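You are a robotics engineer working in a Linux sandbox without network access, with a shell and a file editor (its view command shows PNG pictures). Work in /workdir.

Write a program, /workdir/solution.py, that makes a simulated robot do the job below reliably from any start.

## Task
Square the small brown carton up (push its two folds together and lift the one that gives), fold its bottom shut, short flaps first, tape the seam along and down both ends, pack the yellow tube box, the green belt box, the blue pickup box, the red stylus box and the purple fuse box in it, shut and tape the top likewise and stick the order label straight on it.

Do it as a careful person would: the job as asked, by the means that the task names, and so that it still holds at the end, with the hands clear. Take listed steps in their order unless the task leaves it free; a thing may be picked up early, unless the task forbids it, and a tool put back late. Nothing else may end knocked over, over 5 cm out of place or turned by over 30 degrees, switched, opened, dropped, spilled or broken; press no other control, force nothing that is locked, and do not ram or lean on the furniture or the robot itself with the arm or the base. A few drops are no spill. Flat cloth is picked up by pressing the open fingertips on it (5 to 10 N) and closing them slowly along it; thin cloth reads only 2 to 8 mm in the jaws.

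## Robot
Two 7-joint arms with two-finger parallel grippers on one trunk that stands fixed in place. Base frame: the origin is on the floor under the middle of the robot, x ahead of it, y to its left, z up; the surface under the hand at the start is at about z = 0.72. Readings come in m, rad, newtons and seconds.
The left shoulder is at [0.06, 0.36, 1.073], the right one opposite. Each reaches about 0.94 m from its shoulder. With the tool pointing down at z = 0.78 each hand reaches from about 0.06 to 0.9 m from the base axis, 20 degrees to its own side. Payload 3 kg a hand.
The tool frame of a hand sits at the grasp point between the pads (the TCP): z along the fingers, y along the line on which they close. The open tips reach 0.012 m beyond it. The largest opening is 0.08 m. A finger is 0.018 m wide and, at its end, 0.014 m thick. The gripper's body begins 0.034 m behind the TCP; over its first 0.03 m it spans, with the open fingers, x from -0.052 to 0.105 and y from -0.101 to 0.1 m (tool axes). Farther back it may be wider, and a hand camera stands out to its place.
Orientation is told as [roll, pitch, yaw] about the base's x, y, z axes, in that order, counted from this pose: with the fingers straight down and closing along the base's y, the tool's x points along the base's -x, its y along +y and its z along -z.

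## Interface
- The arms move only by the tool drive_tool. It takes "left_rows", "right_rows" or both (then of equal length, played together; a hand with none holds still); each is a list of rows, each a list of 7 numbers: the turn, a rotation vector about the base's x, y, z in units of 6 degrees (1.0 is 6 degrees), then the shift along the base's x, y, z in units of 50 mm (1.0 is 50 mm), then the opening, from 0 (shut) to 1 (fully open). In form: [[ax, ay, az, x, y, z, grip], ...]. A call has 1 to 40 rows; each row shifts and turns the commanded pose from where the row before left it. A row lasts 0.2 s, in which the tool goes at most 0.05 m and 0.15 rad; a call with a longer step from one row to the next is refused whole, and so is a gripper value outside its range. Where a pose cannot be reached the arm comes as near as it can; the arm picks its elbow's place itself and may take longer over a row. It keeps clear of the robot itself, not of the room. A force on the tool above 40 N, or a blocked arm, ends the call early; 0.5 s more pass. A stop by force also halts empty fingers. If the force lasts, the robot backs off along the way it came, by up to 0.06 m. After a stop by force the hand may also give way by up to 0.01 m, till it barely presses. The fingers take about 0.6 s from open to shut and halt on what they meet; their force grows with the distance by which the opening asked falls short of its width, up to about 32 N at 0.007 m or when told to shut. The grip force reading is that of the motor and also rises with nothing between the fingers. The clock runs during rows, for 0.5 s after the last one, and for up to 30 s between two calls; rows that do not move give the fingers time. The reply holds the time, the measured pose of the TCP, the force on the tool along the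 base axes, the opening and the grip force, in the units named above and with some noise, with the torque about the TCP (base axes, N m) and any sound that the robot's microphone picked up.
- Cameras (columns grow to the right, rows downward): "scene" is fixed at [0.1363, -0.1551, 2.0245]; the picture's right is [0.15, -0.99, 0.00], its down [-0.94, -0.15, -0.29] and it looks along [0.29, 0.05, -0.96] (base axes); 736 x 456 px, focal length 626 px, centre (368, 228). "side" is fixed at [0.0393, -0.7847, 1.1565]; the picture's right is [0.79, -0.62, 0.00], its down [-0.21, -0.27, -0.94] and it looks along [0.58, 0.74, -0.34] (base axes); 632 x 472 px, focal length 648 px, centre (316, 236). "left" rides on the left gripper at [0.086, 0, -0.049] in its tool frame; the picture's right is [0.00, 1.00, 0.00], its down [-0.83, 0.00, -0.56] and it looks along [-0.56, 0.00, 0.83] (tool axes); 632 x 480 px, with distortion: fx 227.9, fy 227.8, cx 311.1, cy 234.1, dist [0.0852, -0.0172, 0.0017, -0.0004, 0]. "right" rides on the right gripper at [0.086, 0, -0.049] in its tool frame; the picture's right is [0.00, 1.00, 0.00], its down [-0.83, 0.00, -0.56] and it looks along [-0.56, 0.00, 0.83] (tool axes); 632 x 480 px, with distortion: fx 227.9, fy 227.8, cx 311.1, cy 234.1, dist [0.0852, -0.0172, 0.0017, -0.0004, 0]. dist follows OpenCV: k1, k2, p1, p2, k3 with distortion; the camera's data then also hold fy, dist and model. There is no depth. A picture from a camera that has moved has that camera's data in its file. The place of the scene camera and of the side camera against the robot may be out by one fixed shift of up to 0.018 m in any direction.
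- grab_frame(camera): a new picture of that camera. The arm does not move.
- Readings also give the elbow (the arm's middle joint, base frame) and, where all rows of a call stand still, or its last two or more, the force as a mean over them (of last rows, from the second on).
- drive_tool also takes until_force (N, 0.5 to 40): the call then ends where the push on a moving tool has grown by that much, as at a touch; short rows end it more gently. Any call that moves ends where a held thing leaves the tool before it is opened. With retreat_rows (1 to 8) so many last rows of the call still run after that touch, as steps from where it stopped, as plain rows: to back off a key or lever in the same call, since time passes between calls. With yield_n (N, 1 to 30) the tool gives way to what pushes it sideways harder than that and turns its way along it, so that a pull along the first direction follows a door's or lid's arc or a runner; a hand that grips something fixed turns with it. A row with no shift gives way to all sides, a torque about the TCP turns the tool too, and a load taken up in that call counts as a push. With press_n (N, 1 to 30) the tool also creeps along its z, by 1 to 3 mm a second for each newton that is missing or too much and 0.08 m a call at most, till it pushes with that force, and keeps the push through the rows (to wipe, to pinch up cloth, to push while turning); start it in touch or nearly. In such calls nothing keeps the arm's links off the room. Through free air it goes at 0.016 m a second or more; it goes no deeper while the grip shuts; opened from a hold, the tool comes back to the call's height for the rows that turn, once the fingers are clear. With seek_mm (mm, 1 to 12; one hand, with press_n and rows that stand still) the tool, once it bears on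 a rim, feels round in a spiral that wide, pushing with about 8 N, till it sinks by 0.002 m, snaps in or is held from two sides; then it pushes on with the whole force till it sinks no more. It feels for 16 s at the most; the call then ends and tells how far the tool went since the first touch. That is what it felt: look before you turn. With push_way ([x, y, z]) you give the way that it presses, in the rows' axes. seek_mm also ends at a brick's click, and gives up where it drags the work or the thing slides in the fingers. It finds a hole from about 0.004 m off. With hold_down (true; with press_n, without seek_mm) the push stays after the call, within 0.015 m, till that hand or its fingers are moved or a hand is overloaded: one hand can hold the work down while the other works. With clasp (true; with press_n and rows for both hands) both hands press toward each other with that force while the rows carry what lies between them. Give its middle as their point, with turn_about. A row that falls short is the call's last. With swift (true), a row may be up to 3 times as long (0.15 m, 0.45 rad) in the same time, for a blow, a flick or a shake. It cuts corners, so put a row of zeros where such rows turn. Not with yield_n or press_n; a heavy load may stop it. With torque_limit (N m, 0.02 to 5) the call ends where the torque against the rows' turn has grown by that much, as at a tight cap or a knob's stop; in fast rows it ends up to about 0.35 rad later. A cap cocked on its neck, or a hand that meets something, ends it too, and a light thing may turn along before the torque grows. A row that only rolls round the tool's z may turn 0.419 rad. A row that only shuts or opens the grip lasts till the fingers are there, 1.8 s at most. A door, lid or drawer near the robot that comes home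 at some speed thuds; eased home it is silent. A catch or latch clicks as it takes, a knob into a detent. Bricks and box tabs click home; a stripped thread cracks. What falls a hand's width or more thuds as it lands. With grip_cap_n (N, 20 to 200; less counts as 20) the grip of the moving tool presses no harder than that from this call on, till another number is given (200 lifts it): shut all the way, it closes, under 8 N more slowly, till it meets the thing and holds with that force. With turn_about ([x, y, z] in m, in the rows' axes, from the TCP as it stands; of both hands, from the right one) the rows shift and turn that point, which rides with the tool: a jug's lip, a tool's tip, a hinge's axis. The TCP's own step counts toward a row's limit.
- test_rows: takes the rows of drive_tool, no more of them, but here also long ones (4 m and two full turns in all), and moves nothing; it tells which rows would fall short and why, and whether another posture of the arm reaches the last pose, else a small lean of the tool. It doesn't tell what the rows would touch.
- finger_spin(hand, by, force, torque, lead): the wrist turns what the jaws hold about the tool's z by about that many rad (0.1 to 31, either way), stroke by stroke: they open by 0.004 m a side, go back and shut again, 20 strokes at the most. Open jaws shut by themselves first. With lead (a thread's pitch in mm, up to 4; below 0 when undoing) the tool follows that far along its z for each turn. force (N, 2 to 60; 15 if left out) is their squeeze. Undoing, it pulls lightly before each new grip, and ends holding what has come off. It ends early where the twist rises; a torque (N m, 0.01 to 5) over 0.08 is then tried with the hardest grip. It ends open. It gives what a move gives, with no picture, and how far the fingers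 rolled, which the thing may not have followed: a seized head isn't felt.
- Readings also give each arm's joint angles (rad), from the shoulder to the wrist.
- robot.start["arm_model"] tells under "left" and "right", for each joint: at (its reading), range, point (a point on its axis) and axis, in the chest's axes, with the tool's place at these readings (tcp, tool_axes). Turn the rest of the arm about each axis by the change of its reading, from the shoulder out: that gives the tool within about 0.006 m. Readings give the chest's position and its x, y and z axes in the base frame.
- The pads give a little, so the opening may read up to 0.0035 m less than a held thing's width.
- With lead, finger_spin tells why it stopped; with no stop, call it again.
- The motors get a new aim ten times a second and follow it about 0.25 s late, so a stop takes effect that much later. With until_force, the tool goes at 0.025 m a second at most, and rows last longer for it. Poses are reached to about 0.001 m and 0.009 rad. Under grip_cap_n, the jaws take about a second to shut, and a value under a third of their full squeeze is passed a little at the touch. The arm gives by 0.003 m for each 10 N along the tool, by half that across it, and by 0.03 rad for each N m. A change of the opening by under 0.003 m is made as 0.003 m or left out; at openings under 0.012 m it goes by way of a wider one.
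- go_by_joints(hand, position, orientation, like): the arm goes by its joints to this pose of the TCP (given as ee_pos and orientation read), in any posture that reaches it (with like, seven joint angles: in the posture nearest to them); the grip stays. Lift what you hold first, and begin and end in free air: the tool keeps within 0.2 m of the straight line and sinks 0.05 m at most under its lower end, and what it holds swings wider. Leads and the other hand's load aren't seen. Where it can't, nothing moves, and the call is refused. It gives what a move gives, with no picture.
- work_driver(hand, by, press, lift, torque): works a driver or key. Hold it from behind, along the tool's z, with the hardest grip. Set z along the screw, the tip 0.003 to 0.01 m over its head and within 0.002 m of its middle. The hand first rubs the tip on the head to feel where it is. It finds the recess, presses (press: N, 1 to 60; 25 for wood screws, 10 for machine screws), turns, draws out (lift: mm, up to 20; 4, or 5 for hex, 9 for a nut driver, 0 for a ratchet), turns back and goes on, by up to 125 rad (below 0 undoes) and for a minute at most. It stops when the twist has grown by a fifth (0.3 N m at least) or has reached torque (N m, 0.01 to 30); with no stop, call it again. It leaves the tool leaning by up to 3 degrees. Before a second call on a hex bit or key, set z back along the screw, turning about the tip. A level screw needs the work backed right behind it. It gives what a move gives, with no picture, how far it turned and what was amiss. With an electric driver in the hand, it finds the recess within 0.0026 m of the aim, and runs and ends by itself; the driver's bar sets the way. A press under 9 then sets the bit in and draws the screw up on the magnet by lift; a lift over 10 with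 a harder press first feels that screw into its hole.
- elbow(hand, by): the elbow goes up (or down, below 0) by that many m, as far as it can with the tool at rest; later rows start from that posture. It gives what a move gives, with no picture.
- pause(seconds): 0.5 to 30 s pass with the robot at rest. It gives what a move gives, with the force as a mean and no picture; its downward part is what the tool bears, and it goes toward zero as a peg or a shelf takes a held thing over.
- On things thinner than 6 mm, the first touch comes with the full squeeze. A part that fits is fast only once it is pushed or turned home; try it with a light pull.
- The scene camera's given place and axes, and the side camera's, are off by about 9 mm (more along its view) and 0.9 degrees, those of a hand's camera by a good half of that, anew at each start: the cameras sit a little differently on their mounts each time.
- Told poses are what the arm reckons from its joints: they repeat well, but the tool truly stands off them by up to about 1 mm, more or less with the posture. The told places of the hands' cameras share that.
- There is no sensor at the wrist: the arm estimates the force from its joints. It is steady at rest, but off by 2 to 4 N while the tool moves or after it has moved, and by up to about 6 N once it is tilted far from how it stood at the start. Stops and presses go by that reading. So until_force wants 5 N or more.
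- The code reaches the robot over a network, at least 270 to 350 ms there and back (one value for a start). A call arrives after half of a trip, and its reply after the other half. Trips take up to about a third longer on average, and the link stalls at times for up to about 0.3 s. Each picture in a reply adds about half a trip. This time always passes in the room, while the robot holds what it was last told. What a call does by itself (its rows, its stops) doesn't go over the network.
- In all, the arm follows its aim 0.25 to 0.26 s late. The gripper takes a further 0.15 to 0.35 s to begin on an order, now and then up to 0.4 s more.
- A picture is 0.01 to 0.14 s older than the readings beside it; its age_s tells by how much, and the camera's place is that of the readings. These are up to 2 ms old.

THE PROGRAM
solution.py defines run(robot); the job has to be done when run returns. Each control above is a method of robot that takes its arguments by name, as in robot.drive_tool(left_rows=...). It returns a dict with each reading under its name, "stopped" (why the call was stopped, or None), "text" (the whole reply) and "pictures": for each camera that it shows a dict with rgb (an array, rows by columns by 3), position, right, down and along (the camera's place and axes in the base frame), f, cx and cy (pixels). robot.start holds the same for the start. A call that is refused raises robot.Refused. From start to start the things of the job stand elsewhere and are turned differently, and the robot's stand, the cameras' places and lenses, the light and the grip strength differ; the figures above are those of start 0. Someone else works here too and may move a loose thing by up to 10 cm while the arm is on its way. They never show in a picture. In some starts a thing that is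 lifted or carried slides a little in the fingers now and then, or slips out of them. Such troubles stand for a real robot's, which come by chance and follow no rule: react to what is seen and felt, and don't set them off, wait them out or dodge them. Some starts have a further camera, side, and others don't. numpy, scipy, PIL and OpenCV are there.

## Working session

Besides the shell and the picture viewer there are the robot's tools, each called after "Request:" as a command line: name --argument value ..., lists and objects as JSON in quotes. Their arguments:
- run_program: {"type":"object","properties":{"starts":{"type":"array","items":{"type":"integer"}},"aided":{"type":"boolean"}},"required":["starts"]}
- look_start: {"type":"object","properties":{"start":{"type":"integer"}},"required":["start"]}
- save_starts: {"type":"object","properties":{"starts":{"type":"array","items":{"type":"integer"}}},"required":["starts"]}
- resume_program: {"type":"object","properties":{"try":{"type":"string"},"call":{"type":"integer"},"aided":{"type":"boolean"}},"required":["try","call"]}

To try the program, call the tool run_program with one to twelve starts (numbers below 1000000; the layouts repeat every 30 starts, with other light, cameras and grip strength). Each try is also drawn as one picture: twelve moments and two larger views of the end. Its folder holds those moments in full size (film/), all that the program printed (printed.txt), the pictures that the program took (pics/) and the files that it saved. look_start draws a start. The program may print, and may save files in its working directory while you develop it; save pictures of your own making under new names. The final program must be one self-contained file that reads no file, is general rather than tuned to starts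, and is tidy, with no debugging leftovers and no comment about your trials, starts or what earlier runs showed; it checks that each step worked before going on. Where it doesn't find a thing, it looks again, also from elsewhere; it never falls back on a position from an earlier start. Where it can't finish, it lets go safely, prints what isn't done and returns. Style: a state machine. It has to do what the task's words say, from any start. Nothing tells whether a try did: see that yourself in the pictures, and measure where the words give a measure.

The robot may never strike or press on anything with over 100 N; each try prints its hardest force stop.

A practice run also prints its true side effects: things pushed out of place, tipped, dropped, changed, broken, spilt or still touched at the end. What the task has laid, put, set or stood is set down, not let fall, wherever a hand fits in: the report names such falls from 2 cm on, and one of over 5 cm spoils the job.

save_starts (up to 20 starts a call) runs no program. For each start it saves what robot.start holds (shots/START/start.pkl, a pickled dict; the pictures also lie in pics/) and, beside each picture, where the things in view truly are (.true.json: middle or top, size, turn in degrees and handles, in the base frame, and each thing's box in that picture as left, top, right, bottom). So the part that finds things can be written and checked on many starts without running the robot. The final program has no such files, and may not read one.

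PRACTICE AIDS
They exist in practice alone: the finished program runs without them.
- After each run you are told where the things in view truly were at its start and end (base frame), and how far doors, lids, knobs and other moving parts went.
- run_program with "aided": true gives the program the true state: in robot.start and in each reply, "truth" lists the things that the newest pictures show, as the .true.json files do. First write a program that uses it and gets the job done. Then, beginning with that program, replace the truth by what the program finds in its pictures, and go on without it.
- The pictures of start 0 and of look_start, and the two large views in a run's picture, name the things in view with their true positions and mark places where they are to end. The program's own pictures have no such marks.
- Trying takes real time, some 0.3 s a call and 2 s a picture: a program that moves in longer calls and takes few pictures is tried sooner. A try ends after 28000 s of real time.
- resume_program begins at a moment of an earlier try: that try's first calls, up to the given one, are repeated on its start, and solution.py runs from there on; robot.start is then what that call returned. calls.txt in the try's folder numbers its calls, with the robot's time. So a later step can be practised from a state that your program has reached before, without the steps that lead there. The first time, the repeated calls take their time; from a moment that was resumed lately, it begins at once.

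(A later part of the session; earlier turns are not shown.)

```bash
cd /workdir && cat src/40_grasps.py src/50_paths.py
```

```text
# -------------------------------------------------------------------------------------- grasps

LEFT_SHOULDER = vec(0.06, 0.36, 1.073)
SPARE_OPENING = 0.018


def surface_points(middle, size, spacing=0.012):
    """Points all over a block that lies along the axes."""
    grids = [np.linspace(-s / 2, s / 2, max(2, int(s / spacing) + 1)) for s in size]
    points = np.array(list(itertools.product(*grids)))
    return points[np.isclose(np.abs(points), np.divide(size, 2)).any(axis=1)] + middle


HAND_POINTS = np.vstack([
    surface_points((0, 0, -0.05), (0.042, 0.204, 0.032)),
    surface_points((0, 0, -0.1), (0.06, 0.204, 0.068), 0.02),
    surface_points((-0.041, 0, -0.062), (0.022, 0.04, 0.048)),
    surface_points((0.093, 0, -0.06), (0.036, 0.036, 0.036)),
    surface_points((0, 0, -0.2), (0.1, 0.1, 0.14), 0.03)])
FINGER_POINTS = np.vstack([surface_points((0, 0.007, 0), (0.018, 0.014, 0.024), 0.007),
                           surface_points((0, 0.0135, -0.023), (0.018, 0.027, 0.022), 0.009)])


def clearance(pose, obstacles):
    """How far the hand stays from the obstacles, at a pose and on its way there and away."""
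    finger = FINGER_POINTS + Y * pose.opening / 2
    points = np.vstack([HAND_POINTS, finger, finger * vec(1, -1, 1)]) @ pose.R.T
    places = (pose, pose.back(0.025), pose.back(0.06), pose + Z * 0.03)
    points = np.vstack([points + place.p for place in places])
    return min(block.distance(points).min() for block in obstacles)


def stretch(pose):
    """How far from the shoulder the left wrist has to be for a pose."""
    wrist = pose.back(0.207).p - LEFT_SHOULDER
    along = wrist @ pose.R[:, 2]
    return math.hypot(along, np.linalg.norm(wrist - along * pose.R[:, 2]) - 0.088)


def effort(pose, obstacles):
    """How awkward a pose is for the left hand, or None if it cannot be taken."""
    twist = abs(heading("left", pose.R) + 60 - bearing(pose.p - LEFT_SHOULDER))
    if twist > 150 or max(stretch(pose), stretch(pose + Z * 0.1)) > 0.705:
        return None
    room = clearance(pose, obstacles)
    if room < 0.002:
        return None
    return twist / 180 + max(0, stretch(pose) - 0.66) * 20 + max(0, 0.008 - room) * 200


@dataclass
class Grip:
    """A way to hold a box, told in the box's own axes so that it holds wherever the box is.

    With a roll or a yaw the jaws meet the box askew and straighten it as they shut. A box that
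    lies on the wrong face is set down leaning, so that it falls on the right one.
    """
    quarter_turns: int
    depth: float
    offset: float = 0.0     # of the fingers from the box's middle, toward the camera
    pitch: float = 0.0
    roll: float = 0.0
    yaw: float = 0.0
    lean: tuple = (0.0, 0.0, 0.0)       # a rotation vector

    def width(self, box):
        return box.size[1 - self.quarter_turns % 2]

    def oddness(self):
        return (abs(self.offset) * 20 - self.depth * 120 + abs(self.pitch) / 40 + abs(self.roll) / 12
                + abs(self.yaw) / 15)

    def pose(self, box):
        width, (s, c) = self.width(box), sincos(abs(self.yaw))
        depth = self.depth + width / 2 * sincos(abs(self.roll))[0]
        R = box.R @ downward(azimuth(90 * self.quarter_turns + self.yaw))
        point = box.point(0, 0, box.size[2] / 2 - depth) + R[:, 0] * self.offset
        R = R @ rot(Y, self.pitch) @ rot(X, self.roll)
        return tip(point, R, (width + 2 * FINGER_EDGE * s) / c + SPARE_OPENING)


def packing_reach(item):
    """Where along the seam the hand goes for an item, clear of both standing short flaps."""
    return math.copysign(np.clip(abs(item.near), 0.017, 0.043), item.near)


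def packing_grips(box, item):
    """The grips with which a box can go straight into its place."""
    depth = 0.012 if item.base else 0.007 + (item.size[2] - 0.026) / 2
    offset = abs(item.near) - abs(packing_reach(item))
    grips = [Grip(k, depth, offset) for k in range(4)]
    return [grip for grip in grips if abs(grip.width(box) - item.size[1]) < 0.002]


def turning_grips(box, item):
    """The grips with which a box can be tipped over on to the face on which it is packed."""
    short = int(np.argmin(np.abs(box.size[:2] - item.size[2])))
    lean = (Y, X)[short] * (math.atan2(box.size[short], box.size[2]) + 0.22)
    floor = [Block(-Z, np.eye(3), vec(2, 2, 2))]
    grips = [Grip(k, depth, pitch=pitch, lean=tuple(lean * way)) for k, depth, pitch, way
             in itertools.product(range(4), (0.014, 0.009), (0, -18, 18, -35, 35), (1, -1))]
    return [grip for grip in grips if grip.pose(box).opening <= OPEN
            and clearance(grip.pose(resting(np.zeros(3), turn(grip.lean), box.size)), floor) > 0.003]


def resting(point, R, size):
    """A box with these axes that stands on a level floor, with its middle over a point of it."""
    return Block(point + Z * (np.abs(R[2]) @ size / 2), R, size)


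def moving_grips(box):
    """All grips with which a box can be put somewhere else."""
    grips = [Grip(k, depth, end * (box.size[k % 2] / 2 - 0.014), pitch, roll, yaw)
             for k, depth, end, pitch, roll, yaw in itertools.product(
                 range(4), (0.014, 0.009), (0, -1, 1), (0, -18, 18, -35, 35, -50, 50),
                 range(-30, 31, 10), (0, -13, 13))]
    return [grip for grip in grips if grip.pose(box).opening <= OPEN]


def ranked(grips, box, obstacles):
    """The best grips that the left hand can take, the easiest first."""
    near = [block for block in obstacles if block.distance(box.p) < 0.25]
    costs = ((effort(grip.pose(box), near), grip) for grip in sorted(grips, key=Grip.oddness))
    costs = ((cost + grip.oddness(), grip) for cost, grip in costs if cost is not None)
    return [grip for _, grip in sorted(itertools.islice(costs, 40), key=FIRST)]


# --------------------------------------------------------------------------------------- paths

def lookout(carton, side, distance=0.15):
    """The pose from which the hand on one side (1 left, -1 right) sees the whole carton."""
    point = carton.point(side * distance)
    point[2] = max(0.98, 2 * carton.middle[2] - BOARD_TOP + (0.135 if carton.posture == "inverted"
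                                                             else 0.2))
    return Pose(point, downward(carton.left * side, 20 + (distance - 0.15) * 60), OPEN)


def carried(pose, start, end, R=np.eye(3), **how):
    """The pose of a hand that has taken a point of what it holds elsewhere and turned it by R."""
    return Pose(end + R @ (pose.p - start), R @ pose.R, **how)


def squaring_paths(carton):
    """Both hands push the folds together, the right one lifts its fold and bends it past square.

    Card springs back, so the fold is held well beyond the square for a while.
    """
    Q, begin = rot(Z, carton.yaw), max(2.0, 90 - carton.skew)
    fold = vec(carton.x, carton.y, BOARD_TOP) - Q @ Y * (LENGTH + WIDTH * sincos(begin)[1]) / 2

    def squeeze(angle):
        return np.interp(angle, [5, 10, 20, 40, 70], [0.0105, 0.007, 0.004, 0.002, 0.001])

    def pusher(angle, push):
        lean, z = np.clip(angle - 16, 0, 42), np.interp(angle, [20, 50], [0.0025, 0.0035])
        s, c = sincos(lean)
        heel = min(2 * FINGER_EDGE, (0.0065 - z) / max(s, 1e-6)) * c
        y = LENGTH + WIDTH * sincos(angle)[1] + heel - push
        return tip(fold + Q @ vec(0, y, z), Q @ downward(-Y, -lean), SHUT, x=-FINGER_EDGE)

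    def pad(y, z, roll):
        R = Q @ rot(X, roll) @ downward(-X)
        return tip(fold + Q @ vec(-0.015, y, CARD + z), R, OPEN, y=-OPEN / 2)

    def lifter(angle, push):
        y = push - np.interp(angle, [2, 70], [0, 0.002])
        return pad(y, WIDTH * sincos(angle)[0] - 0.0017, 12)

    def bender(angle, up):
        s, c = sincos(angle)
        return pad(WIDTH * (sincos(max(71.5, begin + 3))[1] - c), WIDTH * s + up, 3)

    left, right = ([pose + Z * 0.1, pose + Z * 0.012, pose.but(speed=0.02)]
                   for pose in (pusher(begin, -0.005), lifter(begin, -0.005)))
    for angle in [begin] + [a for a in (5, 8, 12, 16, 20, 25, 30, 40, 50, 60, 68) if a > begin]:
        speed = GENTLE if angle == begin else 0.03
        left.append(pusher(angle, squeeze(angle)).but(speed=speed, wait=0.4 * (angle == begin)))
        right.append(lifter(angle, squeeze(angle)).but(speed=speed))
    last, first = left[-1].but(wait=0, speed=FAST), max(75, begin + 6)
    left += [last + Q @ vec(0, y, z) for y, z in ((0.011, 0), (0.02, 0.01), (0.035, 0.04),
                                                  (0.06, 0.09), (0.08, 0.16))]
    right += [bender(first, -0.005).but(speed=0.015, wait=0.4),
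              bender(first + 4, -0.0055).but(speed=GENTLE), bender(92, -0.006).but(speed=0.06)]
    right += [bender(angle, up).but(speed=SLOW)
              for angle, up in ((102, -0.005), (112, -0.004), (124, -0.003))]
    right += [bender(133, -0.002).but(speed=GENTLE, wait=4.0)]
    right += [bender(angle, up).but(speed=SLOW) for angle, up in (
        (125, 0.002), (110, 0.004), (100, 0.008), (90, 0.02), (85, 0.05))]
    return left, right


def short_flap_path(carton, side, end, peak, hold):
    """Fingertips drag a short flap (end 1 near, -1 far) inward by its edge and on past level."""
    along = azimuth(carton.yaw - carton.skew) * side
    inward = -end * side * np.cross(Z, along)
    hinge = carton.point(0, end * SHORT_HINGE, -SHORT_DROP) + along * 0.03
    begin = carton.flaps[(1 - end) // 2]

    def at(reach, up, **how):
        return tip(hinge + inward * reach + Z * up, downward(along, -12), SHUT, **how)

    def arc(angle, **how):
        s, c = sincos(angle)
        if angle > 90:
            return at(0.048 * s + 0.014, 0.048 * c + 0.002, **how)
        press = np.interp(angle, [40, 70], [0.003, 0])
        return at(FLAP * s - 0.006, FLAP * c + 0.002 - press, **how)

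    path = [arc(begin) + Z * 0.04, arc(begin) + Z * 0.011, arc(begin, speed=GENTLE)]
    path += [arc(angle, speed=0.09) for angle in range(-15, 106, 15) if begin + 5 < angle < peak]
    return path + [arc(peak, speed=0.09, wait=hold), arc(100, speed=SLOW), arc(90, speed=SLOW),
                   at(0.058, 0.03, speed=0.15), at(0.058, 0.105)]


def long_flap_push(carton, side, angle, near, radius=0.056, gap=0.0, speed=SLOW):
    """The pose in which a hand leans on the outside of a long flap that stands at this angle."""
    outward, (s, c) = carton.left * side, sincos(angle)
    lean = np.interp(angle, [0, 45], [35, 42])
    way, normal, R = Z * c - outward * s, outward * c + Z * s, downward(outward, lean)
    hinge = carton.point(side * LONG_HINGE, near)
    if angle < -lean:       # the flap's edge rests on the side of the fingers
        if side < 0:        # turned, so that the low camera keeps off the label feeder
            R = rot(Z, np.interp(angle, [-70, -36], [min(0, 82 - carton.yaw), 0])) @ R
        point = hinge + way * FLAP + normal * 0.002 + outward * gap + R[:, 2] * (FLAP - radius)
        leading = -0.014 * np.sign(round(R[:, 1] @ outward, 3))
        return tip(point, R, SHUT, x=-FINGER_EDGE, y=leading, speed=speed)
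    edge = -FINGER_EDGE if angle < 90 - lean else FINGER_EDGE
    return tip(hinge + way * radius + normal * (0.002 + gap), R, 0.028, x=edge, speed=speed)


def sweeping_path(carton, side, end, near):
    """A hand comes in behind a long flap and sweeps it up to an angle; near(angle) tells where."""
    begin = max(-100, carton.flaps[2 + (1 - side) // 2] - 22)
    start = long_flap_push(carton, side, begin, near(begin), gap=0.012 if begin < -50 else 0.004)
    angles = [a for a in (-100, -85, -70, -55, -36, -20, 0, 20, 40) if begin <= a < end] + [end]
    return ([(start + carton.left * side * 0.03 + Z * 0.1).but(speed=FAST),
             (start + carton.left * side * 0.015 + Z * 0.04).but(speed=0.15), start.but(speed=0.08)]
            + [long_flap_push(carton, side, angle, near(angle)) for angle in angles])


def long_flap_drag(carton, side, angle, down=0.0, speed=0.07):
    """Fingertips on the edge of a long flap: dragging it so does not topple an empty carton."""
    s, c = sincos(angle)
    inward = -carton.left * side
    down += np.interp(angle, [0, 20, 45, 70], [0.0055, 0.005, 0.003, 0])
    hinge = carton.point(side * LONG_HINGE, 0.075 if side > 0 else -0.045, -down)
    if side > 0:
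        point = hinge + inward * 0.069 * s + Z * (0.069 * c + 0.002 * s)
        return tip(point, downward(carton.near, 10), SHUT, x=FINGER_EDGE, speed=speed)
    R = downward(-inward, np.interp(angle, [0, 45], [22, 42]))
    if angle < 48:
        return tip(hinge + 0.069 * (inward * s + Z * c), R, SHUT, x=-0.002, speed=speed)
    point = hinge + 0.058 * (inward * s + Z * c) + 0.002 * (Z * s - inward * c)
    return tip(point, R, SHUT, x=FINGER_EDGE, speed=speed)


def dragging_path(carton, side, end):
    """A hand comes down on the edge of a long flap and drags it inward to an angle."""
    begin = min(45, carton.flaps[2 + (1 - side) // 2])
    start = long_flap_drag(carton, side, begin, speed=GENTLE)
    return ([(start + carton.left * side * 0.03 + Z * 0.06).but(speed=FAST),
             (start + Z * 0.03).but(speed=0.15), (start + Z * 0.014).but(speed=0.08),
             start.but(wait=0.2)]
            + [long_flap_drag(carton, side, angle) for angle in (8, 15, 30, 45, 60, 75, 90)
               if begin < angle <= end])


def seam_pin(carton, angle, up=0.0, **how):
    """The left hand with one finger on the left long flap; at 90 degrees it pins both flaps."""
    s, c = sincos(angle)
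    opening = np.interp(angle, [0, 60], [OPEN, 0.048])
    point = carton.point(LONG_HINGE - 0.045 * s + 0.002 * c - opening / 2, 0.078,
                         0.045 * c + 0.002 * s + up)
    return tip(point, downward(carton.near, 10), opening, x=FINGER_EDGE, **how)


def side_pin(carton, up, **how):
    """The left hand on the shut carton, clear of the gun's way and of the robot's trunk."""
    R = downward(carton.left, np.interp(carton.x, [0.42, 0.45], [36, 45]))
    return tip(carton.point(0.052, 0, 0.002 + up), R, OPEN, x=FINGER_EDGE, **how)


def spreading_path(carton, side):
    """A hand reaches into the carton and bends a long flap far outward, so that it stays level."""
    outward = carton.left * side

    def at(angle, gap=0.0, up=0.0, **how):
        s, c = sincos(angle)
        lean = np.interp(angle, [10, 70], [25, 10])
        radius = np.interp(angle, [0, 45], [0.053, 0.045])
        point = (carton.point(side * LONG_HINGE, 0.02, up) + radius * (outward * s + Z * c)
                 + (0.002 + gap) * (Z * s - outward * c))
        edge = FINGER_EDGE if angle < 90 + lean else -FINGER_EDGE
        return tip(point, downward(outward, lean), SHUT, x=edge, **how)

    begin = min(0, -carton.flaps[2 + (1 - side) // 2])
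    return ([at(0, -0.06, 0.1), at(begin, 0.016, 0.05), at(begin, 0.016, speed=SLOW)]
            + [at(angle, speed=0.09) for angle in (begin, 15, 30, 45, 60, 80, 99, 101, 120, 135)]
            + [at(147, speed=0.09, wait=4.0), at(120, speed=0.15), at(101, speed=0.15),
               at(99, 0.01, speed=0.15), at(99, 0.04, speed=0.15), at(99, 0.04, 0.1)])


END_WALL = LENGTH / 2 + CARD + 0.012    # where the roller's axle is when it touches an end


def gun_lifting(grasp):
    """The hand raises the gun's handle while the board bears its head, till it hangs steeply.

    Lifted level, the gun would swivel between the pads.
    """
    path = []
    for angle in (4, 10, 18, 27, 35):
        s, c = sincos(angle)
        path.append(Pose(grasp.p + Z * (0.178 * s + 0.044 * (c - 1)), grasp.R @ rot(Y, -angle),
                         speed=SLOW))
    return path


def gun_pose(carton, slide, near, up, slope, speed=0.05, wait=0.0):
    """The right hand with the gun's roller at a place over the seam and its handle at a slope."""
    s, c = sincos(slope)
    R = frame(carton.left, -(carton.near * c + Z * s))
    R = rot(Z, -carton.skew * np.interp(up, [-0.01, 0.005], [1, 0])) @ R   # flat on the end walls
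    return Pose(carton.point(0, near, up + 0.002) - R @ (ROLLER + slide), R, None, speed, wait)
```

```bash
cd /workdir && sed -n 1,340p src/60_job.py
```

```text
# ----------------------------------------------------------------------------------------- job

SQUARE_UP, FOLD_BOTTOM, TAPE_BOTTOM, PACK, FOLD_TOP, TAPE_TOP, STOW_GUN, STICK_LABEL = STEPS = (
    "square the carton up", "fold its bottom shut", "tape its bottom", "pack the boxes",
    "fold its top shut", "tape its top", "put the tape gun back", "stick the label on")
TRIES = {"assess": 60, "pack": 18, "clear": 6, "square": 6, "fold_short": 7, "fold_long": 7, "tape": 7,
         "inspect_tape": 9, "stow_gun": 5}
OTHER_TRIES = 4


class Job:
    """The state machine: each state is a method that returns the name of the next one."""

    def __init__(self, robot):
        self.arms = Arms(robot)
        self.eyes = Eyes(self.arms)
        self.board = self.carton = None
        self.boxes = {}         # where the boxes outside the carton were last seen
        self.packed = []
        self.done = set()
        self.strips = Counter()     # of tape, by the carton's posture
        self.inspected = set()      # the postures in which taping is over
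        self.gun_home = None        # the grasp on the gun where it first lay
        self.gun_slide = None       # how far it has slid in the right hand, while that holds it
        self.box_origin = None      # where the left hand took the box that it holds
        self.visits = Counter()

    def run(self, state):
        while state != "finished":
            self.visits[state] += 1
            if self.visits[state] > TRIES.get(state, OTHER_TRIES):
                print(f"Giving up: '{state}' did not succeed.")
                break
            try:
                state = getattr(self, state)()
            except Trouble as trouble:
                print(f"In '{state}': {trouble}")
                self.withdraw()
                state = "assess" if self.carton else "survey"
        missing = [step for step in STEPS if step not in self.done]
        if missing:
            self.withdraw()
            print("Not done: " + "; ".join(missing) + ".")
        else:
            print("The carton is packed, taped and labelled.")

    # Looking

    def survey(self):
        """Find the board, calibrate the hand cameras on it, and find the carton and the boxes."""
        arms, eyes = self.arms, self.eyes
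        elsewhere = vec(0.04, 0, 0.03) * (self.visits["survey"] - 1)
        arms.travel(*(Pose(vec(0.44, y, 1.06) + elsewhere, downward(-X), OPEN) for y in (0.14, -0.32)))
        views = eyes.look(*HANDS)
        board = eyes.find_board(views)
        if board is None:
            raise Trouble("the board is not in sight")
        middle = Carton("lying", *board.point(-0.02, 0.04, 0)[:2], 0, 88)
        arms.travel(lookout(middle, 1), lookout(middle, -1))
        views += eyes.look(*HANDS)
        arms.travel(Pose(board.point(-0.06, 0.25, 0.24), downward(-X), OPEN),
                    Pose(board.point(-0.09, -0.19, 0.25), downward(-X), OPEN))
        views += eyes.look(*HANDS)
        views, self.board, self.carton = eyes.calibrate(views, board)
        for name in ITEMS:
            self.boxes[name] = eyes.find_box(views, name, self.board)
        return self.next_step()

    def assess(self):
        """Look at the carton from both sides and choose what to do with it."""
        for distance, up in ((0.15, 0.0), (0.22, 0.06), (0.14, 0.14)):
            self.arms.travel(*(lookout(self.carton, side, distance) + Z * up for side in (1, -1)))
            carton = self.eyes.find_carton(self.eyes.look(*HANDS), self.carton, self.board)
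            if carton:
                self.carton = carton
                return self.next_step()
        raise Trouble("the carton is not in sight")

    def see_carton(self, *cameras, flaps_known=False):
        """Measure the carton again from where the hands are."""
        views = self.eyes.look(*cameras)
        carton = self.eyes.find_carton(views, self.carton, self.board, flaps_known)
        if carton is None or carton.posture != self.carton.posture:
            raise Trouble("the carton does not stand as it should")
        self.carton = carton
        return views

    def next_step(self):
        carton = self.carton
        short, long = carton.flaps[:2], carton.flaps[2:]
        if carton.posture == "lying":
            if any(box is None or self.in_the_way(box) for box in self.boxes.values()):
                return "clear"
            if abs(carton.skew) > 14:
                return "square"
            self.done.add(SQUARE_UP)
            return "stand"
        if carton.posture == "on end":
            return "set_upright"
        upright = carton.posture == "upright"
        if min(long) > FOLDED:
            self.done.add(FOLD_TOP if upright else FOLD_BOTTOM)
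            if carton.posture not in self.inspected:
                return "inspect_tape"
            if STOW_GUN not in self.done and self.visits["stow_gun"] < (5 if upright else 2):
                return "stow_gun"
            return "label" if upright else "tip_over"
        if upright and len(self.packed) < len(ITEMS):
            return "spread" if max(long) > -60 else "pack"
        return "fold_short" if min(short) < 50 else "fold_long"

    def withdraw(self):
        """Set down what the hands hold, let go and take both hands up."""
        for attempt in (self.return_gun, self.return_box, self.lower_loads, self.raise_hands):
            try:
                attempt()
            except Trouble as trouble:
                print(f"While withdrawing: {trouble}")
        self.gun_slide = self.box_origin = None
        self.arms.settle(*HANDS)

    def lower_loads(self):
        for hand in filter(self.arms.holds, HANDS):
            low = self.arms.aim[hand].at_height(BOARD_TOP + 0.02)
            self.arms.move(**{hand: [low.but(speed=GENTLE)]}, until_force=6)

    def raise_hands(self):
        paths = []
        for hand in HANDS:
            pose = self.arms.aim[hand].but(opening=min(OPEN, self.arms.width(hand) + 0.01))
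            clear = pose + Z * 0.05 if pose.R[2, 2] < -0.85 else pose.back(0.05)
            paths.append([pose.but(wait=0.2), clear.but(speed=SLOW),
                          clear.at_height(max(1.06, clear.p[2]))])
        self.arms.move(*paths, grip_cap_n=200)

    # Erecting

    def workplace(self, posture):
        """The carton at the place on the board where both arms get at it best."""
        x, y = self.board.p[:2]
        if posture == "upright":        # a low carton has to be farther from the leaflet
            ahead, best = -0.055, np.interp(x, [0.46, 0.51, 0.66], [-0.01, 0.03, -0.04])
        else:
            ahead = np.interp(x, [0.46, 0.51, 0.61], [-0.015, -0.022, -0.055])
            best = np.interp(x, [0.51, 0.66], [0.03, -0.04])
        left = np.clip(best - y, 0.02, 0.08)
        x, y, _ = self.board.point(ahead, left, 0)
        return Carton(posture, x, y, np.interp(x, [0.405, 0.44, 0.555, 0.605], [124, 121, 99, 89]))

    def square(self):
        left, right = squaring_paths(self.carton)
        self.arms.move(left[:3], right[:3])
        self.arms.move(left[3:], right[3:])
        shift = self.carton.left * WIDTH * (0.245 - sincos(self.carton.skew)[0] / 2)
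        self.carton = replace(self.carton, x=self.carton.x + shift[0], y=self.carton.y + shift[1],
                              skew=5.0)
        return "assess"

    def pinch(self, path):
        """Follow a path with the left hand and shut it on a flap."""
        self.arms.move(path + [path[-1].but(opening=SHUT, wait=0.4)])
        if not 0.0015 < self.arms.width("left") < 0.006:
            raise Trouble("the flap is not between the fingers")

    def stand(self):
        """Take the lying carton by its upper bottom flap and stand it on its head."""
        carton, goal = self.carton, self.workplace("inverted")
        goal.yaw += 4       # folding the short flaps turns it back
        start, R = carton.middle, carton.R
        s, c = sincos(carton.skew)
        grasp = Pose(start + R @ vec(WIDTH / 2 * c + CARD / 2, -WIDTH / 2 * s, HEIGHT / 2 + 0.048),
                     frame(-R[:, 2], R[:, 1]), 0.048)
        over = Pose(grasp.p + vec(-0.07, 0, 0.1), rot(R[:, 1], 45) @ grasp.R, 0.048)
        self.arms.move([Pose(over.p + vec(0.05, 0.1, 0.06), downward(-X), 0.048)],
                       [lookout(goal, -1, 0.3)])
        self.arms.unwind("left", over + Z * 0.03, ELBOW_AHEAD)
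        self.pinch([grasp.back(0.05), grasp.but(speed=0.08)])

        def held(pitch, share, z, **how):
            Q = rot(Z, (goal.yaw - carton.yaw) * share) @ rot(R[:, 1], pitch)
            place = start + (goal.middle - start) * min(1, pitch / 90)
            return carried(grasp, start, vec(place[0], place[1], z), Q, **how)

        low = goal.middle[2]
        down = held(90, 1, low, speed=GENTLE)
        self.arms.move([held(0, 0, start[2] + 0.04, speed=SLOW), held(20, 0.05, 0.88),
                        held(45, 0.15, 0.89), held(70, 0.3, 0.88), held(90, 0.45, 0.868),
                        held(90, 1, 0.865), held(90, 1, low + 0.012, speed=SLOW), down,
                        down.but(opening=0.032, wait=0.2), (down + Z * 0.07).but(speed=0.15)])
        self.carton = replace(goal, skew=carton.skew)
        return "assess"

    def tip_over(self):
        """Tilt the taped carton away, pinch the flap that rises, and lay the carton on its end."""
        arms, carton, tilt = self.arms, self.carton, 27
        left, near = carton.left, carton.near
        foot = vec(carton.x, carton.y, BOARD_TOP)
        edge, Q = foot - near * 0.099, rot(left, tilt)

        def pressing(angle, press, **how):
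            point = edge + rot(left, angle) @ (near * 0.028 - left * 0.01 + Z * (0.157 - press))
            return tip(point, downward(-near), 0.048, x=-FINGER_EDGE, **how)

        grasp = Pose(edge + Q @ near * 0.196 + left * LONG_HINGE - near * 0.028 - Z * 0.011,
                     frame(-near, Z), 0.032)
        over = Pose(grasp.p + near * 0.06 + Z * 0.15, rot(left, 45) @ grasp.R, 0.032)
        arms.move([Pose(over.p + Z * 0.07 + left * 0.05, downward(azimuth(carton.yaw - 45))), over,
                   grasp.back(0.08) + Z * 0.03, grasp.back(0.08)],
                  [None, pressing(0, -0.12) - left * 0.1, pressing(0, -0.06)])
        arms.move(right=[pressing(0, -0.012, speed=0.08, wait=0.2)])
        arms.settle("right")
        arms.move(right=[pressing(0, 0.004, speed=GENTLE, wait=0.2)])
        arms.move(right=[pressing(angle, 0.004, speed=0.06) for angle in (3, 6, 10, 15, 20, 24, tilt)])
        self.pinch([grasp.back(0.04).but(speed=0.15), grasp.but(speed=0.06)])
        goal = self.workplace("on end")
        start = edge + Q @ (foot + Z * 0.0785 - edge)
        end = goal.middle

        def held(angle, place, **how):
            share = (angle - tilt) / (90 - tilt)
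            R = rot(Z, wrap(goal.yaw - carton.yaw) * share) @ rot(left, angle - tilt)
            return carried(grasp, start, place, R, **how)

        down = held(90, end, speed=GENTLE)
        arms.move([None, None, held(tilt, start + Z * 0.02), held(60, end + Z * 0.055),
                   held(90, end + Z * 0.03), held(90, end + Z * 0.012), down,
                   down.but(opening=0.032, wait=0.2), down.back(0.06).but(speed=0.15)],
                  [pressing(tilt, 0) + Z * 0.05 - left * 0.02, lookout(carton, -1, 0.3)])
        x, y, _ = end - goal.near * 0.0335
        self.carton = replace(goal, x=x, y=y, skew=-carton.skew)
        return "set_upright"

    def set_upright(self):
        """Pinch a top flap of the carton that lies on its end and stand it on its bottom."""
        carton, goal = self.carton, self.workplace("upright")
        left, near = carton.left, carton.near
        start, end = carton.middle + near * 0.0335, goal.middle + Z * 0.0335
        grasp = Pose(start + near * 0.063 + left * LONG_HINGE + Z * 0.019,
                     rot(left, 10) @ frame(-near, Z), 0.048)

        def held(angle, place, **how):
            R = rot(Z, wrap(goal.yaw - carton.yaw) * angle / 90) @ rot(left, angle)
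            return carried(grasp, start, place, R, **how)

        self.pinch([carried(grasp.back(0.065), start, start + Z * 0.06, rot(left, 20),
                            opening=0.048), grasp.back(0.055), grasp.but(speed=0.08)])
        down = held(90, end, speed=GENTLE)
        self.arms.move([held(0, start + Z * 0.04), held(45, (start + end) / 2 + Z * 0.063),
                        held(90, end + Z * 0.055), held(90, end + Z * 0.012), down,
                        down.but(opening=0.024, wait=0.2), down.back(0.1).but(speed=0.15)])
        self.carton = replace(goal, skew=carton.skew)
        return "assess"

    # Flaps

    def fold_short(self):
        carton = self.carton
        peak, hold = (106, 3.0) if carton.posture == "upright" else (120, 1.0)
        side = 1 if carton.y > -0.1 or carton.x < 0.54 else -1
        worker, other = HANDS[::side]
        self.arms.move(**{other: [lookout(carton, -side, 0.28)]})
        for end, angle in ((-1, carton.flaps[1]), (1, carton.flaps[0])):
            if angle < 50:
                self.arms.move(**{worker: short_flap_path(carton, side, end, peak, hold)})
        self.carton = replace(carton, flaps=(62, 62) + carton.flaps[2:])
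        return "assess"

    def fold_long(self):
        """Fold the long flaps over the short ones, one hand always holding down what is shut."""
        arms, carton = self.arms, self.carton
        left, upright = carton.left, carton.posture == "upright"
        if upright:
            rising = sweeping_path(carton, -1, 58, lambda angle: np.interp(
                angle, [-70, -20, 30], [0.05, 0, -0.048]))
            shutting = [long_flap_push(carton, -1, angle, -0.048, 0.052) for angle in (72, 86)]
            shutting.append(long_flap_push(carton, -1, 90, -0.048, 0.052, -0.004, GENTLE))
            pinning = sweeping_path(carton, 1, 60, lambda angle: -0.03)
            pinning += [long_flap_push(carton, 1, 30, -0.03, gap=0.02, speed=FAST),
                        Pose(carton.point(0.14, 0.04, 0.13), downward(azimuth(carton.yaw + 45), 5)),
                        seam_pin(carton, -25, 0.06) + left * 0.02, seam_pin(carton, -25, 0.04),
                        seam_pin(carton, -25, 0.004, speed=SLOW)]
            pinning += [seam_pin(carton, angle, speed=SLOW) for angle in (0, 20, 40, 60, 75, 87)]
            pinning.append(seam_pin(carton, 90, -0.007, speed=GENTLE))
        else:
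            rising = dragging_path(carton, -1, 60)
            shutting = [long_flap_drag(carton, -1, angle) for angle in (75, 88)]
            pinning = dragging_path(carton, 1, 90) + [long_flap_drag(carton, 1, 90, 0.0065, GENTLE)]
        hold = tip(carton.point(0.029, 0, 0.001 - SHORT_DROP), downward(left, 12), OPEN,
                   x=FINGER_EDGE, speed=0.08)
        arms.move([(hold + Z * 0.1).but(speed=FAST), (hold + Z * 0.04).but(speed=0.15), hold], rising)
        arms.move([(hold + Z * 0.04 + left * 0.005).but(speed=FAST),
                   (hold + Z * 0.1 + left * 0.05).but(speed=FAST)], [None, None] + shutting)
        arms.move(pinning)
        lifted = (shutting[-1] + Z * 0.03 - left * 0.01).but(speed=SLOW)
        arms.move(right=[lifted, (lifted + Z * 0.09 - left * 0.12).but(speed=FAST),
                         lookout(carton, -1, 0.2)])
        arms.settle("right")
        self.carton = replace(carton, flaps=(90, 90, 90, 90))
        self.see_carton("right")
        if min(self.carton.flaps[2:]) < FOLDED:
            raise Trouble("the long flaps are not shut")
        self.done.add(FOLD_TOP if upright else FOLD_BOTTOM)
        return "tape"

    def spread(self):
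        carton = self.carton
        self.arms.move(spreading_path(carton, 1), spreading_path(carton, -1))
        self.carton = replace(carton, flaps=carton.flaps[:2] + (-85, -85))
        return "assess"

    # Tape

    def search_gun(self):
        """Look for the gun, from one place after another; returns the grasp on it."""
        for x, y, z in ((-0.03, -0.3, 0.22), (-0.1, -0.22, 0.27), (0.02, -0.22, 0.27),
                        (-0.1, -0.4, 0.27)):
            self.arms.travel(right=Pose(self.board.point(x, y, z), downward(-X), OPEN))
            gun = self.eyes.find_gun(self.eyes.look("right"), self.board)
            if gun:
                grasp = Pose(gun.p, gun.R @ downward(-X))
                self.gun_home = self.gun_home or grasp
                return grasp
        raise Trouble("the tape gun is not in sight")

    def take_gun(self, grasp):
        """Grip the handle with a finger against the roll, which braces the gun in the hand."""
        arms, grasp = self.arms, grasp.but(opening=0.044)
        behind, grasp = grasp - grasp.R[:, 0] * 0.008, grasp + grasp.R[:, 0] * 0.001
        self.done.discard(STOW_GUN)
        arms.move(right=[behind + Z * 0.1, behind + Z * 0.02, behind.but(speed=0.04),
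                         grasp.but(speed=GENTLE), grasp.but(opening=SHUT, wait=0.4)])
        if abs(arms.width("right") - 0.022) > 0.004:
            raise Trouble("the gun's handle is not between the fingers")
        self.gun_slide = np.zeros(3)
        lifting = gun_lifting(grasp)
        arms.move(right=lifting + [lifting[-1].at_height(1.0) + X * 0.02, self.gun_beside()])

    def gun_beside(self):
        pose = gun_pose(self.carton, 0, 0, 0.05, 90, FAST) - self.carton.left * 0.22
        return pose.at_height(max(1.0, pose.p[2]))
```

```bash
cd /workdir && sed -n 341,670p src/60_job.py
```

```text
    def return_gun(self):
        """Lay the gun back in its place, if the right hand has it."""
        arms = self.arms
        if self.gun_slide is None or not arms.holds("right"):
            return
        home = self.gun_home - self.gun_home.R[:, 0] * self.gun_slide[0]
        now, beside = arms.aim["right"], self.gun_beside()
        steep, *lowering = [pose + Z * 0.001 for pose in gun_lifting(home)[::-1]]
        down = (home + Z * 0.001).but(speed=GENTLE, wait=0.2)
        path = [steep.at_height(1.0).but(speed=FAST) + X * 0.02]
        if (now.p - beside.p) @ self.carton.left > 0.05:
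            path = [now.at_height(beside.p[2] + 0.03).but(speed=SLOW), beside] + path
        try:
            arms.move(right=path)
        except OutOfReach:
            arms.unwind("right", path[-1])
        arms.move(right=[steep + Z * 0.012, steep.but(speed=GENTLE), *lowering, down,
                         down.but(opening=0.044), home + Z * 0.2])
        self.gun_slide = None
        arms.travel(right=Pose(home.p + vec(-0.04, 0.04, 0.28), downward(-X)))

    def stow_gun(self):
        """Make sure that the gun lies in its place."""
        grasp, home = self.search_gun(), self.gun_home
        if np.linalg.norm(grasp.p - home.p) < 0.02 and np.linalg.norm(rotvec(grasp.R @ home.R.T)) < 0.2:
            self.done.add(STOW_GUN)
        else:
            self.take_gun(grasp)
            self.return_gun()
        return self.next_step()

    def tape(self):
        """Run the gun up the far end, along the seam and down the near end, and cut the tape.

        On the ends the roller's push pries the jaws apart. It only stays hard enough to lay tape
        if the hand presses ever deeper during the stroke.
        """
        arms, carton = self.arms, self.carton

        def at(*place, **how):
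            return gun_pose(carton, self.gun_slide, *place, **how)

        if arms.aim["left"].p[2] > carton.rim + 0.04:
            arms.move([seam_pin(carton, 90, 0.1), seam_pin(carton, 90, 0.015),
                       seam_pin(carton, 90, -0.007, speed=GENTLE)])
        for leeway in (0.003, 0.003, 0.01, 0.01):
            self.take_gun(self.search_gun())
            arms.move(right=[at(-0.135, 0.04, 97, speed=FAST, wait=0.2)])
            slide = self.eyes.find_gun_slide()
            if slide is not None and slide[0] < leeway and abs(slide[2]) < 2 * leeway:
                self.gun_slide = slide
                arms.move(right=[at(-0.127, -0.03, 97, speed=0.12), at(-0.12, -0.064, 97, speed=SLOW),
                                 at(0.008 - END_WALL, -0.064, 97, speed=0.03),
                                 at(0.026 - END_WALL, -0.006, 97, speed=0.06), at(-0.105, 0.018, 97)])
                if "rip" in arms.heard:
                    break
            self.return_gun()
        else:
            raise Trouble("the tape does not catch")
        arms.move(right=[at(-0.088, 0.018, 88), at(-0.085, 0.009, 87, speed=GENTLE),
                         at(-0.05, 0.009, 86)])
        pin = arms.aim["left"].but(opening=OPEN)
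        arms.move([pin + Z * 0.05, pin + Z * 0.07 + carton.left * 0.14,
                   side_pin(carton, 0.05) + carton.left * 0.04, None,
                   side_pin(carton, 0.01, speed=SLOW), side_pin(carton, -0.006, speed=GENTLE)],
                  [None, None, None, at(0.04, 0.0085, 85, speed=SLOW)])
        arms.move(right=[at(0.097, 0.008, 82), at(0.112, 0.009, 72), at(0.124, 0.006, 52, speed=SLOW),
                         at(0.122, -0.003, 30, speed=SLOW, wait=0.2)])
        arms.move(right=[at(END_WALL - 0.006, -0.004, 30, speed=0.03),
                         at(END_WALL - 0.024, -0.052, 30, speed=0.07, wait=0.2),
                         at(0.112, -0.048, 40), at(0.122, -0.05, 55)])
        self.strips[carton.posture] += 1
        arms.move(right=[at(0.16, -0.035, 55, speed=0.15), at(0.16, 0.1, 80, speed=0.15)])
        arms.move([side_pin(carton, 0.06) + carton.left * 0.03], [None, self.gun_beside()])
        arms.travel(lookout(carton, 1, 0.2))
        self.return_gun()
        return "inspect_tape"

    def inspect_tape(self):
        """Look at the seam and at both ends."""
        carton = self.carton
        poses = []
        for side in (1, -1):
            way = unit(carton.left * 0.6 - carton.near) * side
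            poses.append(Pose(carton.point(0, 0, 0.14) + way * 0.15, downward(way), OPEN))
        self.arms.travel(*poses)
        views = self.see_carton(*HANDS)
        self.arms.travel(lookout(carton, 1), lookout(carton, -1))
        if min(self.carton.flaps[2:]) > FOLDED:
            if self.eyes.taped(views, self.carton):
                self.done.add(TAPE_TOP if carton.posture == "upright" else TAPE_BOTTOM)
            elif self.strips[carton.posture] < 3:
                print("The tape is not complete; laying another strip.")
                return "tape"
            self.inspected.add(carton.posture)
        return self.next_step()

    # Boxes

    def obstacles(self, but, carton=None):
        others = [box for name, box in self.boxes.items() if box and name != but]
        return furniture(self.board) + (carton or self.carton).panels() + others

    def in_the_way(self, box):
        """Whether a box lies where the carton or the hands around it have to go."""
        edge = max(0.235, self.workplace("upright").y - self.board.p[1] + 0.15)
        return ((box.corners() - self.board.p) @ self.board.R[:, 1]).min() < edge

    def search_box(self, name):
        """Look over the board, from one place after another, till a box is found."""
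        for x, y in ((-0.06, 0.28), (0.05, 0.4), (-0.16, 0.4), (0.0, 0.1), (-0.12, -0.05)):
            self.arms.travel(Pose(self.board.point(x, y, 0.3), downward(-X), OPEN))
            box = self.eyes.find_box(self.eyes.look("left"), name, self.board)
            if box:
                self.boxes[name] = box
                return box
        raise Trouble(f"the {name} is not in sight")

    def hover(self, name, grips):
        """Go above a box with the best of some grips that the arm can take, and look at it again.

        Returns that grip, or None if there is none.
        """
        for _ in range(3):
            box = self.boxes[name] or self.search_box(name)
            for grip in ranked(grips(box), box, self.obstacles(name))[:12]:
                pose = grip.pose(box)
                above = pose.back(0.09)
                path = [above.at_height(max(above.p[2], 0.95)), above]
                if self.arms.reaches("left", path + [pose]):
                    break
            else:
                return None
            self.arms.move(path)
            self.arms.settle("left")
            seen = self.eyes.find_box(self.eyes.look("left"), name, self.board, box)
            self.boxes[name] = seen
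            if (seen and np.abs(seen.corners() - box.corners()).max() < 0.012
                    and clearance(grip.pose(seen), self.obstacles(name)) > 0):
                return grip
            self.arms.move(path[:1])
        raise Trouble(f"the {name} is not where it was seen")

    def pick(self, name, grip):
        """Take the box under the left hand and lift it."""
        arms, box = self.arms, self.boxes[name]
        pose = grip.pose(box)
        arms.move([pose.back(0.03)])
        self.boxes[name] = None
        if arms.move([pose.but(speed=GENTLE)], until_force=8):
            raise Trouble(f"the fingers met something at the {name}")
        arms.move([pose.but(opening=SHUT, wait=0.4)], grip_cap_n=20)
        if abs(arms.width("left") - grip.width(box)) > 0.006:
            raise Trouble(f"the {name} is not between the fingers")
        self.box_origin = Pose(pose.p, pose.R)
        arms.move([(self.box_origin + Z * 0.03).but(speed=SLOW), self.box_origin.at_height(0.93)])

    def put(self, pose):
        """Set the box in the left hand down, and rise from it."""
        arms = self.arms
        arms.move([(pose + Z * 0.02).but(speed=0.15)])
        arms.move([pose.but(speed=GENTLE)], until_force=7)
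        self.box_origin = None
        free = arms.aim["left"].but(opening=arms.width("left") + 0.01)
        arms.move([free.but(wait=0.2), free.back(0.03).but(speed=SLOW),
                   free.back(0.03).at_height(0.96)], grip_cap_n=200)

    def return_box(self):
        """Set the box in the left hand down where it was taken, if there is one."""
        if self.box_origin and self.arms.holds("left"):
            self.arms.move([self.arms.aim["left"].at_height(0.94), self.box_origin.at_height(0.94)])
            self.put(self.box_origin)

    def parking(self, name, box, grip):
        """Free places beside the work for a held box, as it would lie there, the best first."""
        later = replace(self.workplace("upright"), flaps=(0, 0, -80, -80))
        obstacles = self.obstacles(name) + later.panels()
        level, item = replace(grip, roll=0.0, yaw=0.0), ITEMS[name]
        places = []
        for x, y, yaw in itertools.product((-0.1, -0.04, 0.02, 0.08), (0.31, 0.46), (0, -90, 180)):
            floor = self.board.point(x, y, 0 if y < BOARD_SIZE[1] / 2 else TABLE_TOP - BOARD_TOP)
            spot = resting(floor, rot(Z, yaw - 90 * grip.quarter_turns + 180) @ turn(grip.lean),
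                           box.size)
            gap = min(block.distance(spot.p) for block in obstacles[2:]) - max(box.size) / 2
            if gap < 0.025 or self.in_the_way(spot):
                continue
            cost = effort(level.pose(spot), obstacles)
            later_grips = packing_grips(spot, item) if item.lies_flat(box) else [level]
            if cost is not None and ranked(later_grips, spot, obstacles):
                places.append((cost + np.linalg.norm(spot.p - box.p), spot))
        return [(spot, level.pose(spot)) for _, spot in sorted(places, key=FIRST)]

    def shift_box(self, name, grip=None):
        """Move a box to a place where it is out of the way and easy to take."""
        grip = grip or self.hover(name, moving_grips)
        if grip is None:
            raise Trouble(f"there is no way to take the {name}")
        taking = grip.pose(self.boxes[name])
        for spot, pose in self.parking(name, self.boxes[name], grip):
            if self.arms.reaches("left", [taking, taking.at_height(0.93), pose.at_height(0.93), pose]):
                break
        else:
            raise Trouble(f"there is no free place for the {name}")
        self.pick(name, grip)
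        pose = (pose + Z * 0.001).but(opening=None)
        self.arms.move([pose.at_height(0.93)])
        self.put(pose)
        self.boxes[name] = None if any(grip.lean) else spot

    def clear(self):
        """Move the boxes out of the space that the work needs."""
        self.arms.move(right=[lookout(self.carton, -1, 0.3).but(R=downward(-X))])
        for name in ITEMS:
            if self.in_the_way(self.boxes[name] or self.search_box(name)):
                self.shift_box(name)
        return "assess"

    def pack(self):
        """Put the next box in its place in the carton."""
        arms = self.arms
        name = next(name for name in ITEMS if name not in self.packed)
        item = ITEMS[name]
        if np.linalg.norm(arms.aim["right"].p - lookout(self.carton, -1, 0.25).p) > 0.03:
            arms.move(right=[lookout(self.carton, -1, 0.25)])
        if self.boxes[name] is None and self.lies_inside(name):     # it slipped into the carton
            return self.count_packed(name)
        grip = self.hover(name, lambda box: (
            packing_grips if item.lies_flat(box) else turning_grips)(box, item))
        if grip is None or any(grip.lean):
            self.shift_box(name, grip)
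            return "pack"

        def place(carton):
            reach = packing_reach(item)
            z = BOARD_TOP + 2 * CARD + item.base + item.size[2] + 0.001 - grip.depth + FINGER_TIP
            pose = Pose(carton.point(item.left, reach), downward(carton.near * -np.sign(reach)))
            return pose.at_height(max(z, carton.rim - 0.031))

        self.pick(name, grip)
        arms.move([place(self.carton).at_height(0.94)])
        arms.settle("left")
        self.see_carton(*HANDS, flaps_known=True)
        self.put(place(self.carton))
        arms.settle("left")
        if not (self.eyes.shows_inside(self.eyes.look("left"), self.carton, name)
                or self.lies_inside(name)):
            raise Trouble(f"the {name} is not in the carton")
        return self.count_packed(name)

    def lies_inside(self, name):
        """Look into the carton for a box, from the near end and from the side."""
        for way in (self.carton.near, self.carton.left):
            self.arms.travel(Pose(self.carton.point(0, 0, 0.16) - way * 0.05, downward(way), OPEN))
            if self.eyes.shows_inside(self.eyes.look("left"), self.carton, name):
                return True
        return False

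    def count_packed(self, name):
        self.packed.append(name)
        if len(self.packed) < len(ITEMS):
            return "pack"
        self.done.add(PACK)
        return "assess"

    # Label

    def label(self):
        """Lay the label beside the seam with the right hand and press it on with the left."""
        arms, carton = self.arms, self.carton
        left, near = carton.left, carton.near
        for x, z, camera_side in ((-0.02, 0.24, -Y), (0.03, 0.2, -X)):
            arms.travel(right=Pose(self.board.point(x, -0.208, z), downward(camera_side), OPEN))
            label = self.eyes.find_label(self.eyes.look("right"), self.board)
            if label:
                break
        else:
            raise Trouble("the label is not in sight")
        R = label.R @ rot(Y, 50) @ frame(X, -Y)
        grasp = tip(label.point(-0.033, 0, 0.001), R, 0.032)
        shut = grasp.but(opening=SHUT, speed=0.02)
        arms.move(right=[grasp.back(0.06) + Z * 0.05, grasp.back(0.03).but(speed=SLOW),
                         grasp.but(speed=0.05, wait=0.2)])
        arms.move(right=[shut.but(wait=0.4), shut + vec(0.002, 0, 0.004),
                         (shut + vec(0.005, 0, 0.01)).but(wait=0.4)])
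        middle, (s, c) = carton.point(0.036, 0, 0.002), sincos(50)
        R = frame(-near * c - Z * s, -left)

        def laying(angle, up=0.0, **how):
            sine, cosine = sincos(angle)
            return tip(middle - near * 0.045 + 0.06 * (near * cosine + Z * sine)
                       + 0.019 * (near * c + Z * s) + Z * up, R, **how)

        way = unit(left - near)
        pin = tip(middle - near * 0.028, downward(way, 35), SHUT, x=FINGER_EDGE)
        arms.move([None, None, pin + way * 0.12 + Z * 0.12, pin + way * 0.07 + Z * 0.07],
                  [(shut + vec(0.01, 0, 0.035)).but(speed=0.06),
                   (shut + vec(-0.05, 0, 0.12)).but(speed=0.15), laying(55, 0.05), laying(55, 0.008)])
        laid = laying(2, speed=0.06, wait=0.2)
        arms.move([None] * 5 + [(pin + way * 0.005 + Z * 0.012).but(speed=SLOW),
                                (pin - Z * 0.004).but(speed=GENTLE, wait=0.2)],
                  [laying(angle, speed=0.06) for angle in (55, 40, 25, 12)] + [laid])
        free = laid.but(opening=0.01, speed=0.02, wait=0.4)
        arms.move(right=[free] + [free + near * d + Z * 0.002 for d in (0.006, 0.012, 0.025)]
                  + [(free + near * 0.04 + Z * 0.02).but(speed=0.06, wait=0),
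                     (free + near * 0.04 + Z * 0.15 - left * 0.2).but(speed=FAST, wait=0)])
        path = [pin + Z * 0.025]
        for along in (0.0, 0.03):
            press = tip(middle + near * along, downward(left), SHUT)
            path += [press + Z * 0.02, (press + Z * 0.008).but(speed=SLOW),
                     (press - Z * 0.003).but(speed=0.012, wait=0.4),
                     (press + Z * 0.02).but(speed=SLOW)]
        arms.move(path + [path[-1] + Z * 0.08])
        return "inspect_label"

    def inspect_label(self):
        self.arms.travel(lookout(self.carton, 1), lookout(self.carton, -1))
        views = self.see_carton(*HANDS)
        if not self.eyes.labelled(views, self.carton):
            raise Trouble("the label is not straight on the carton")
        self.done.add(STICK_LABEL)
        return "finished"


def run(robot):
    Job(robot).run("survey")
```

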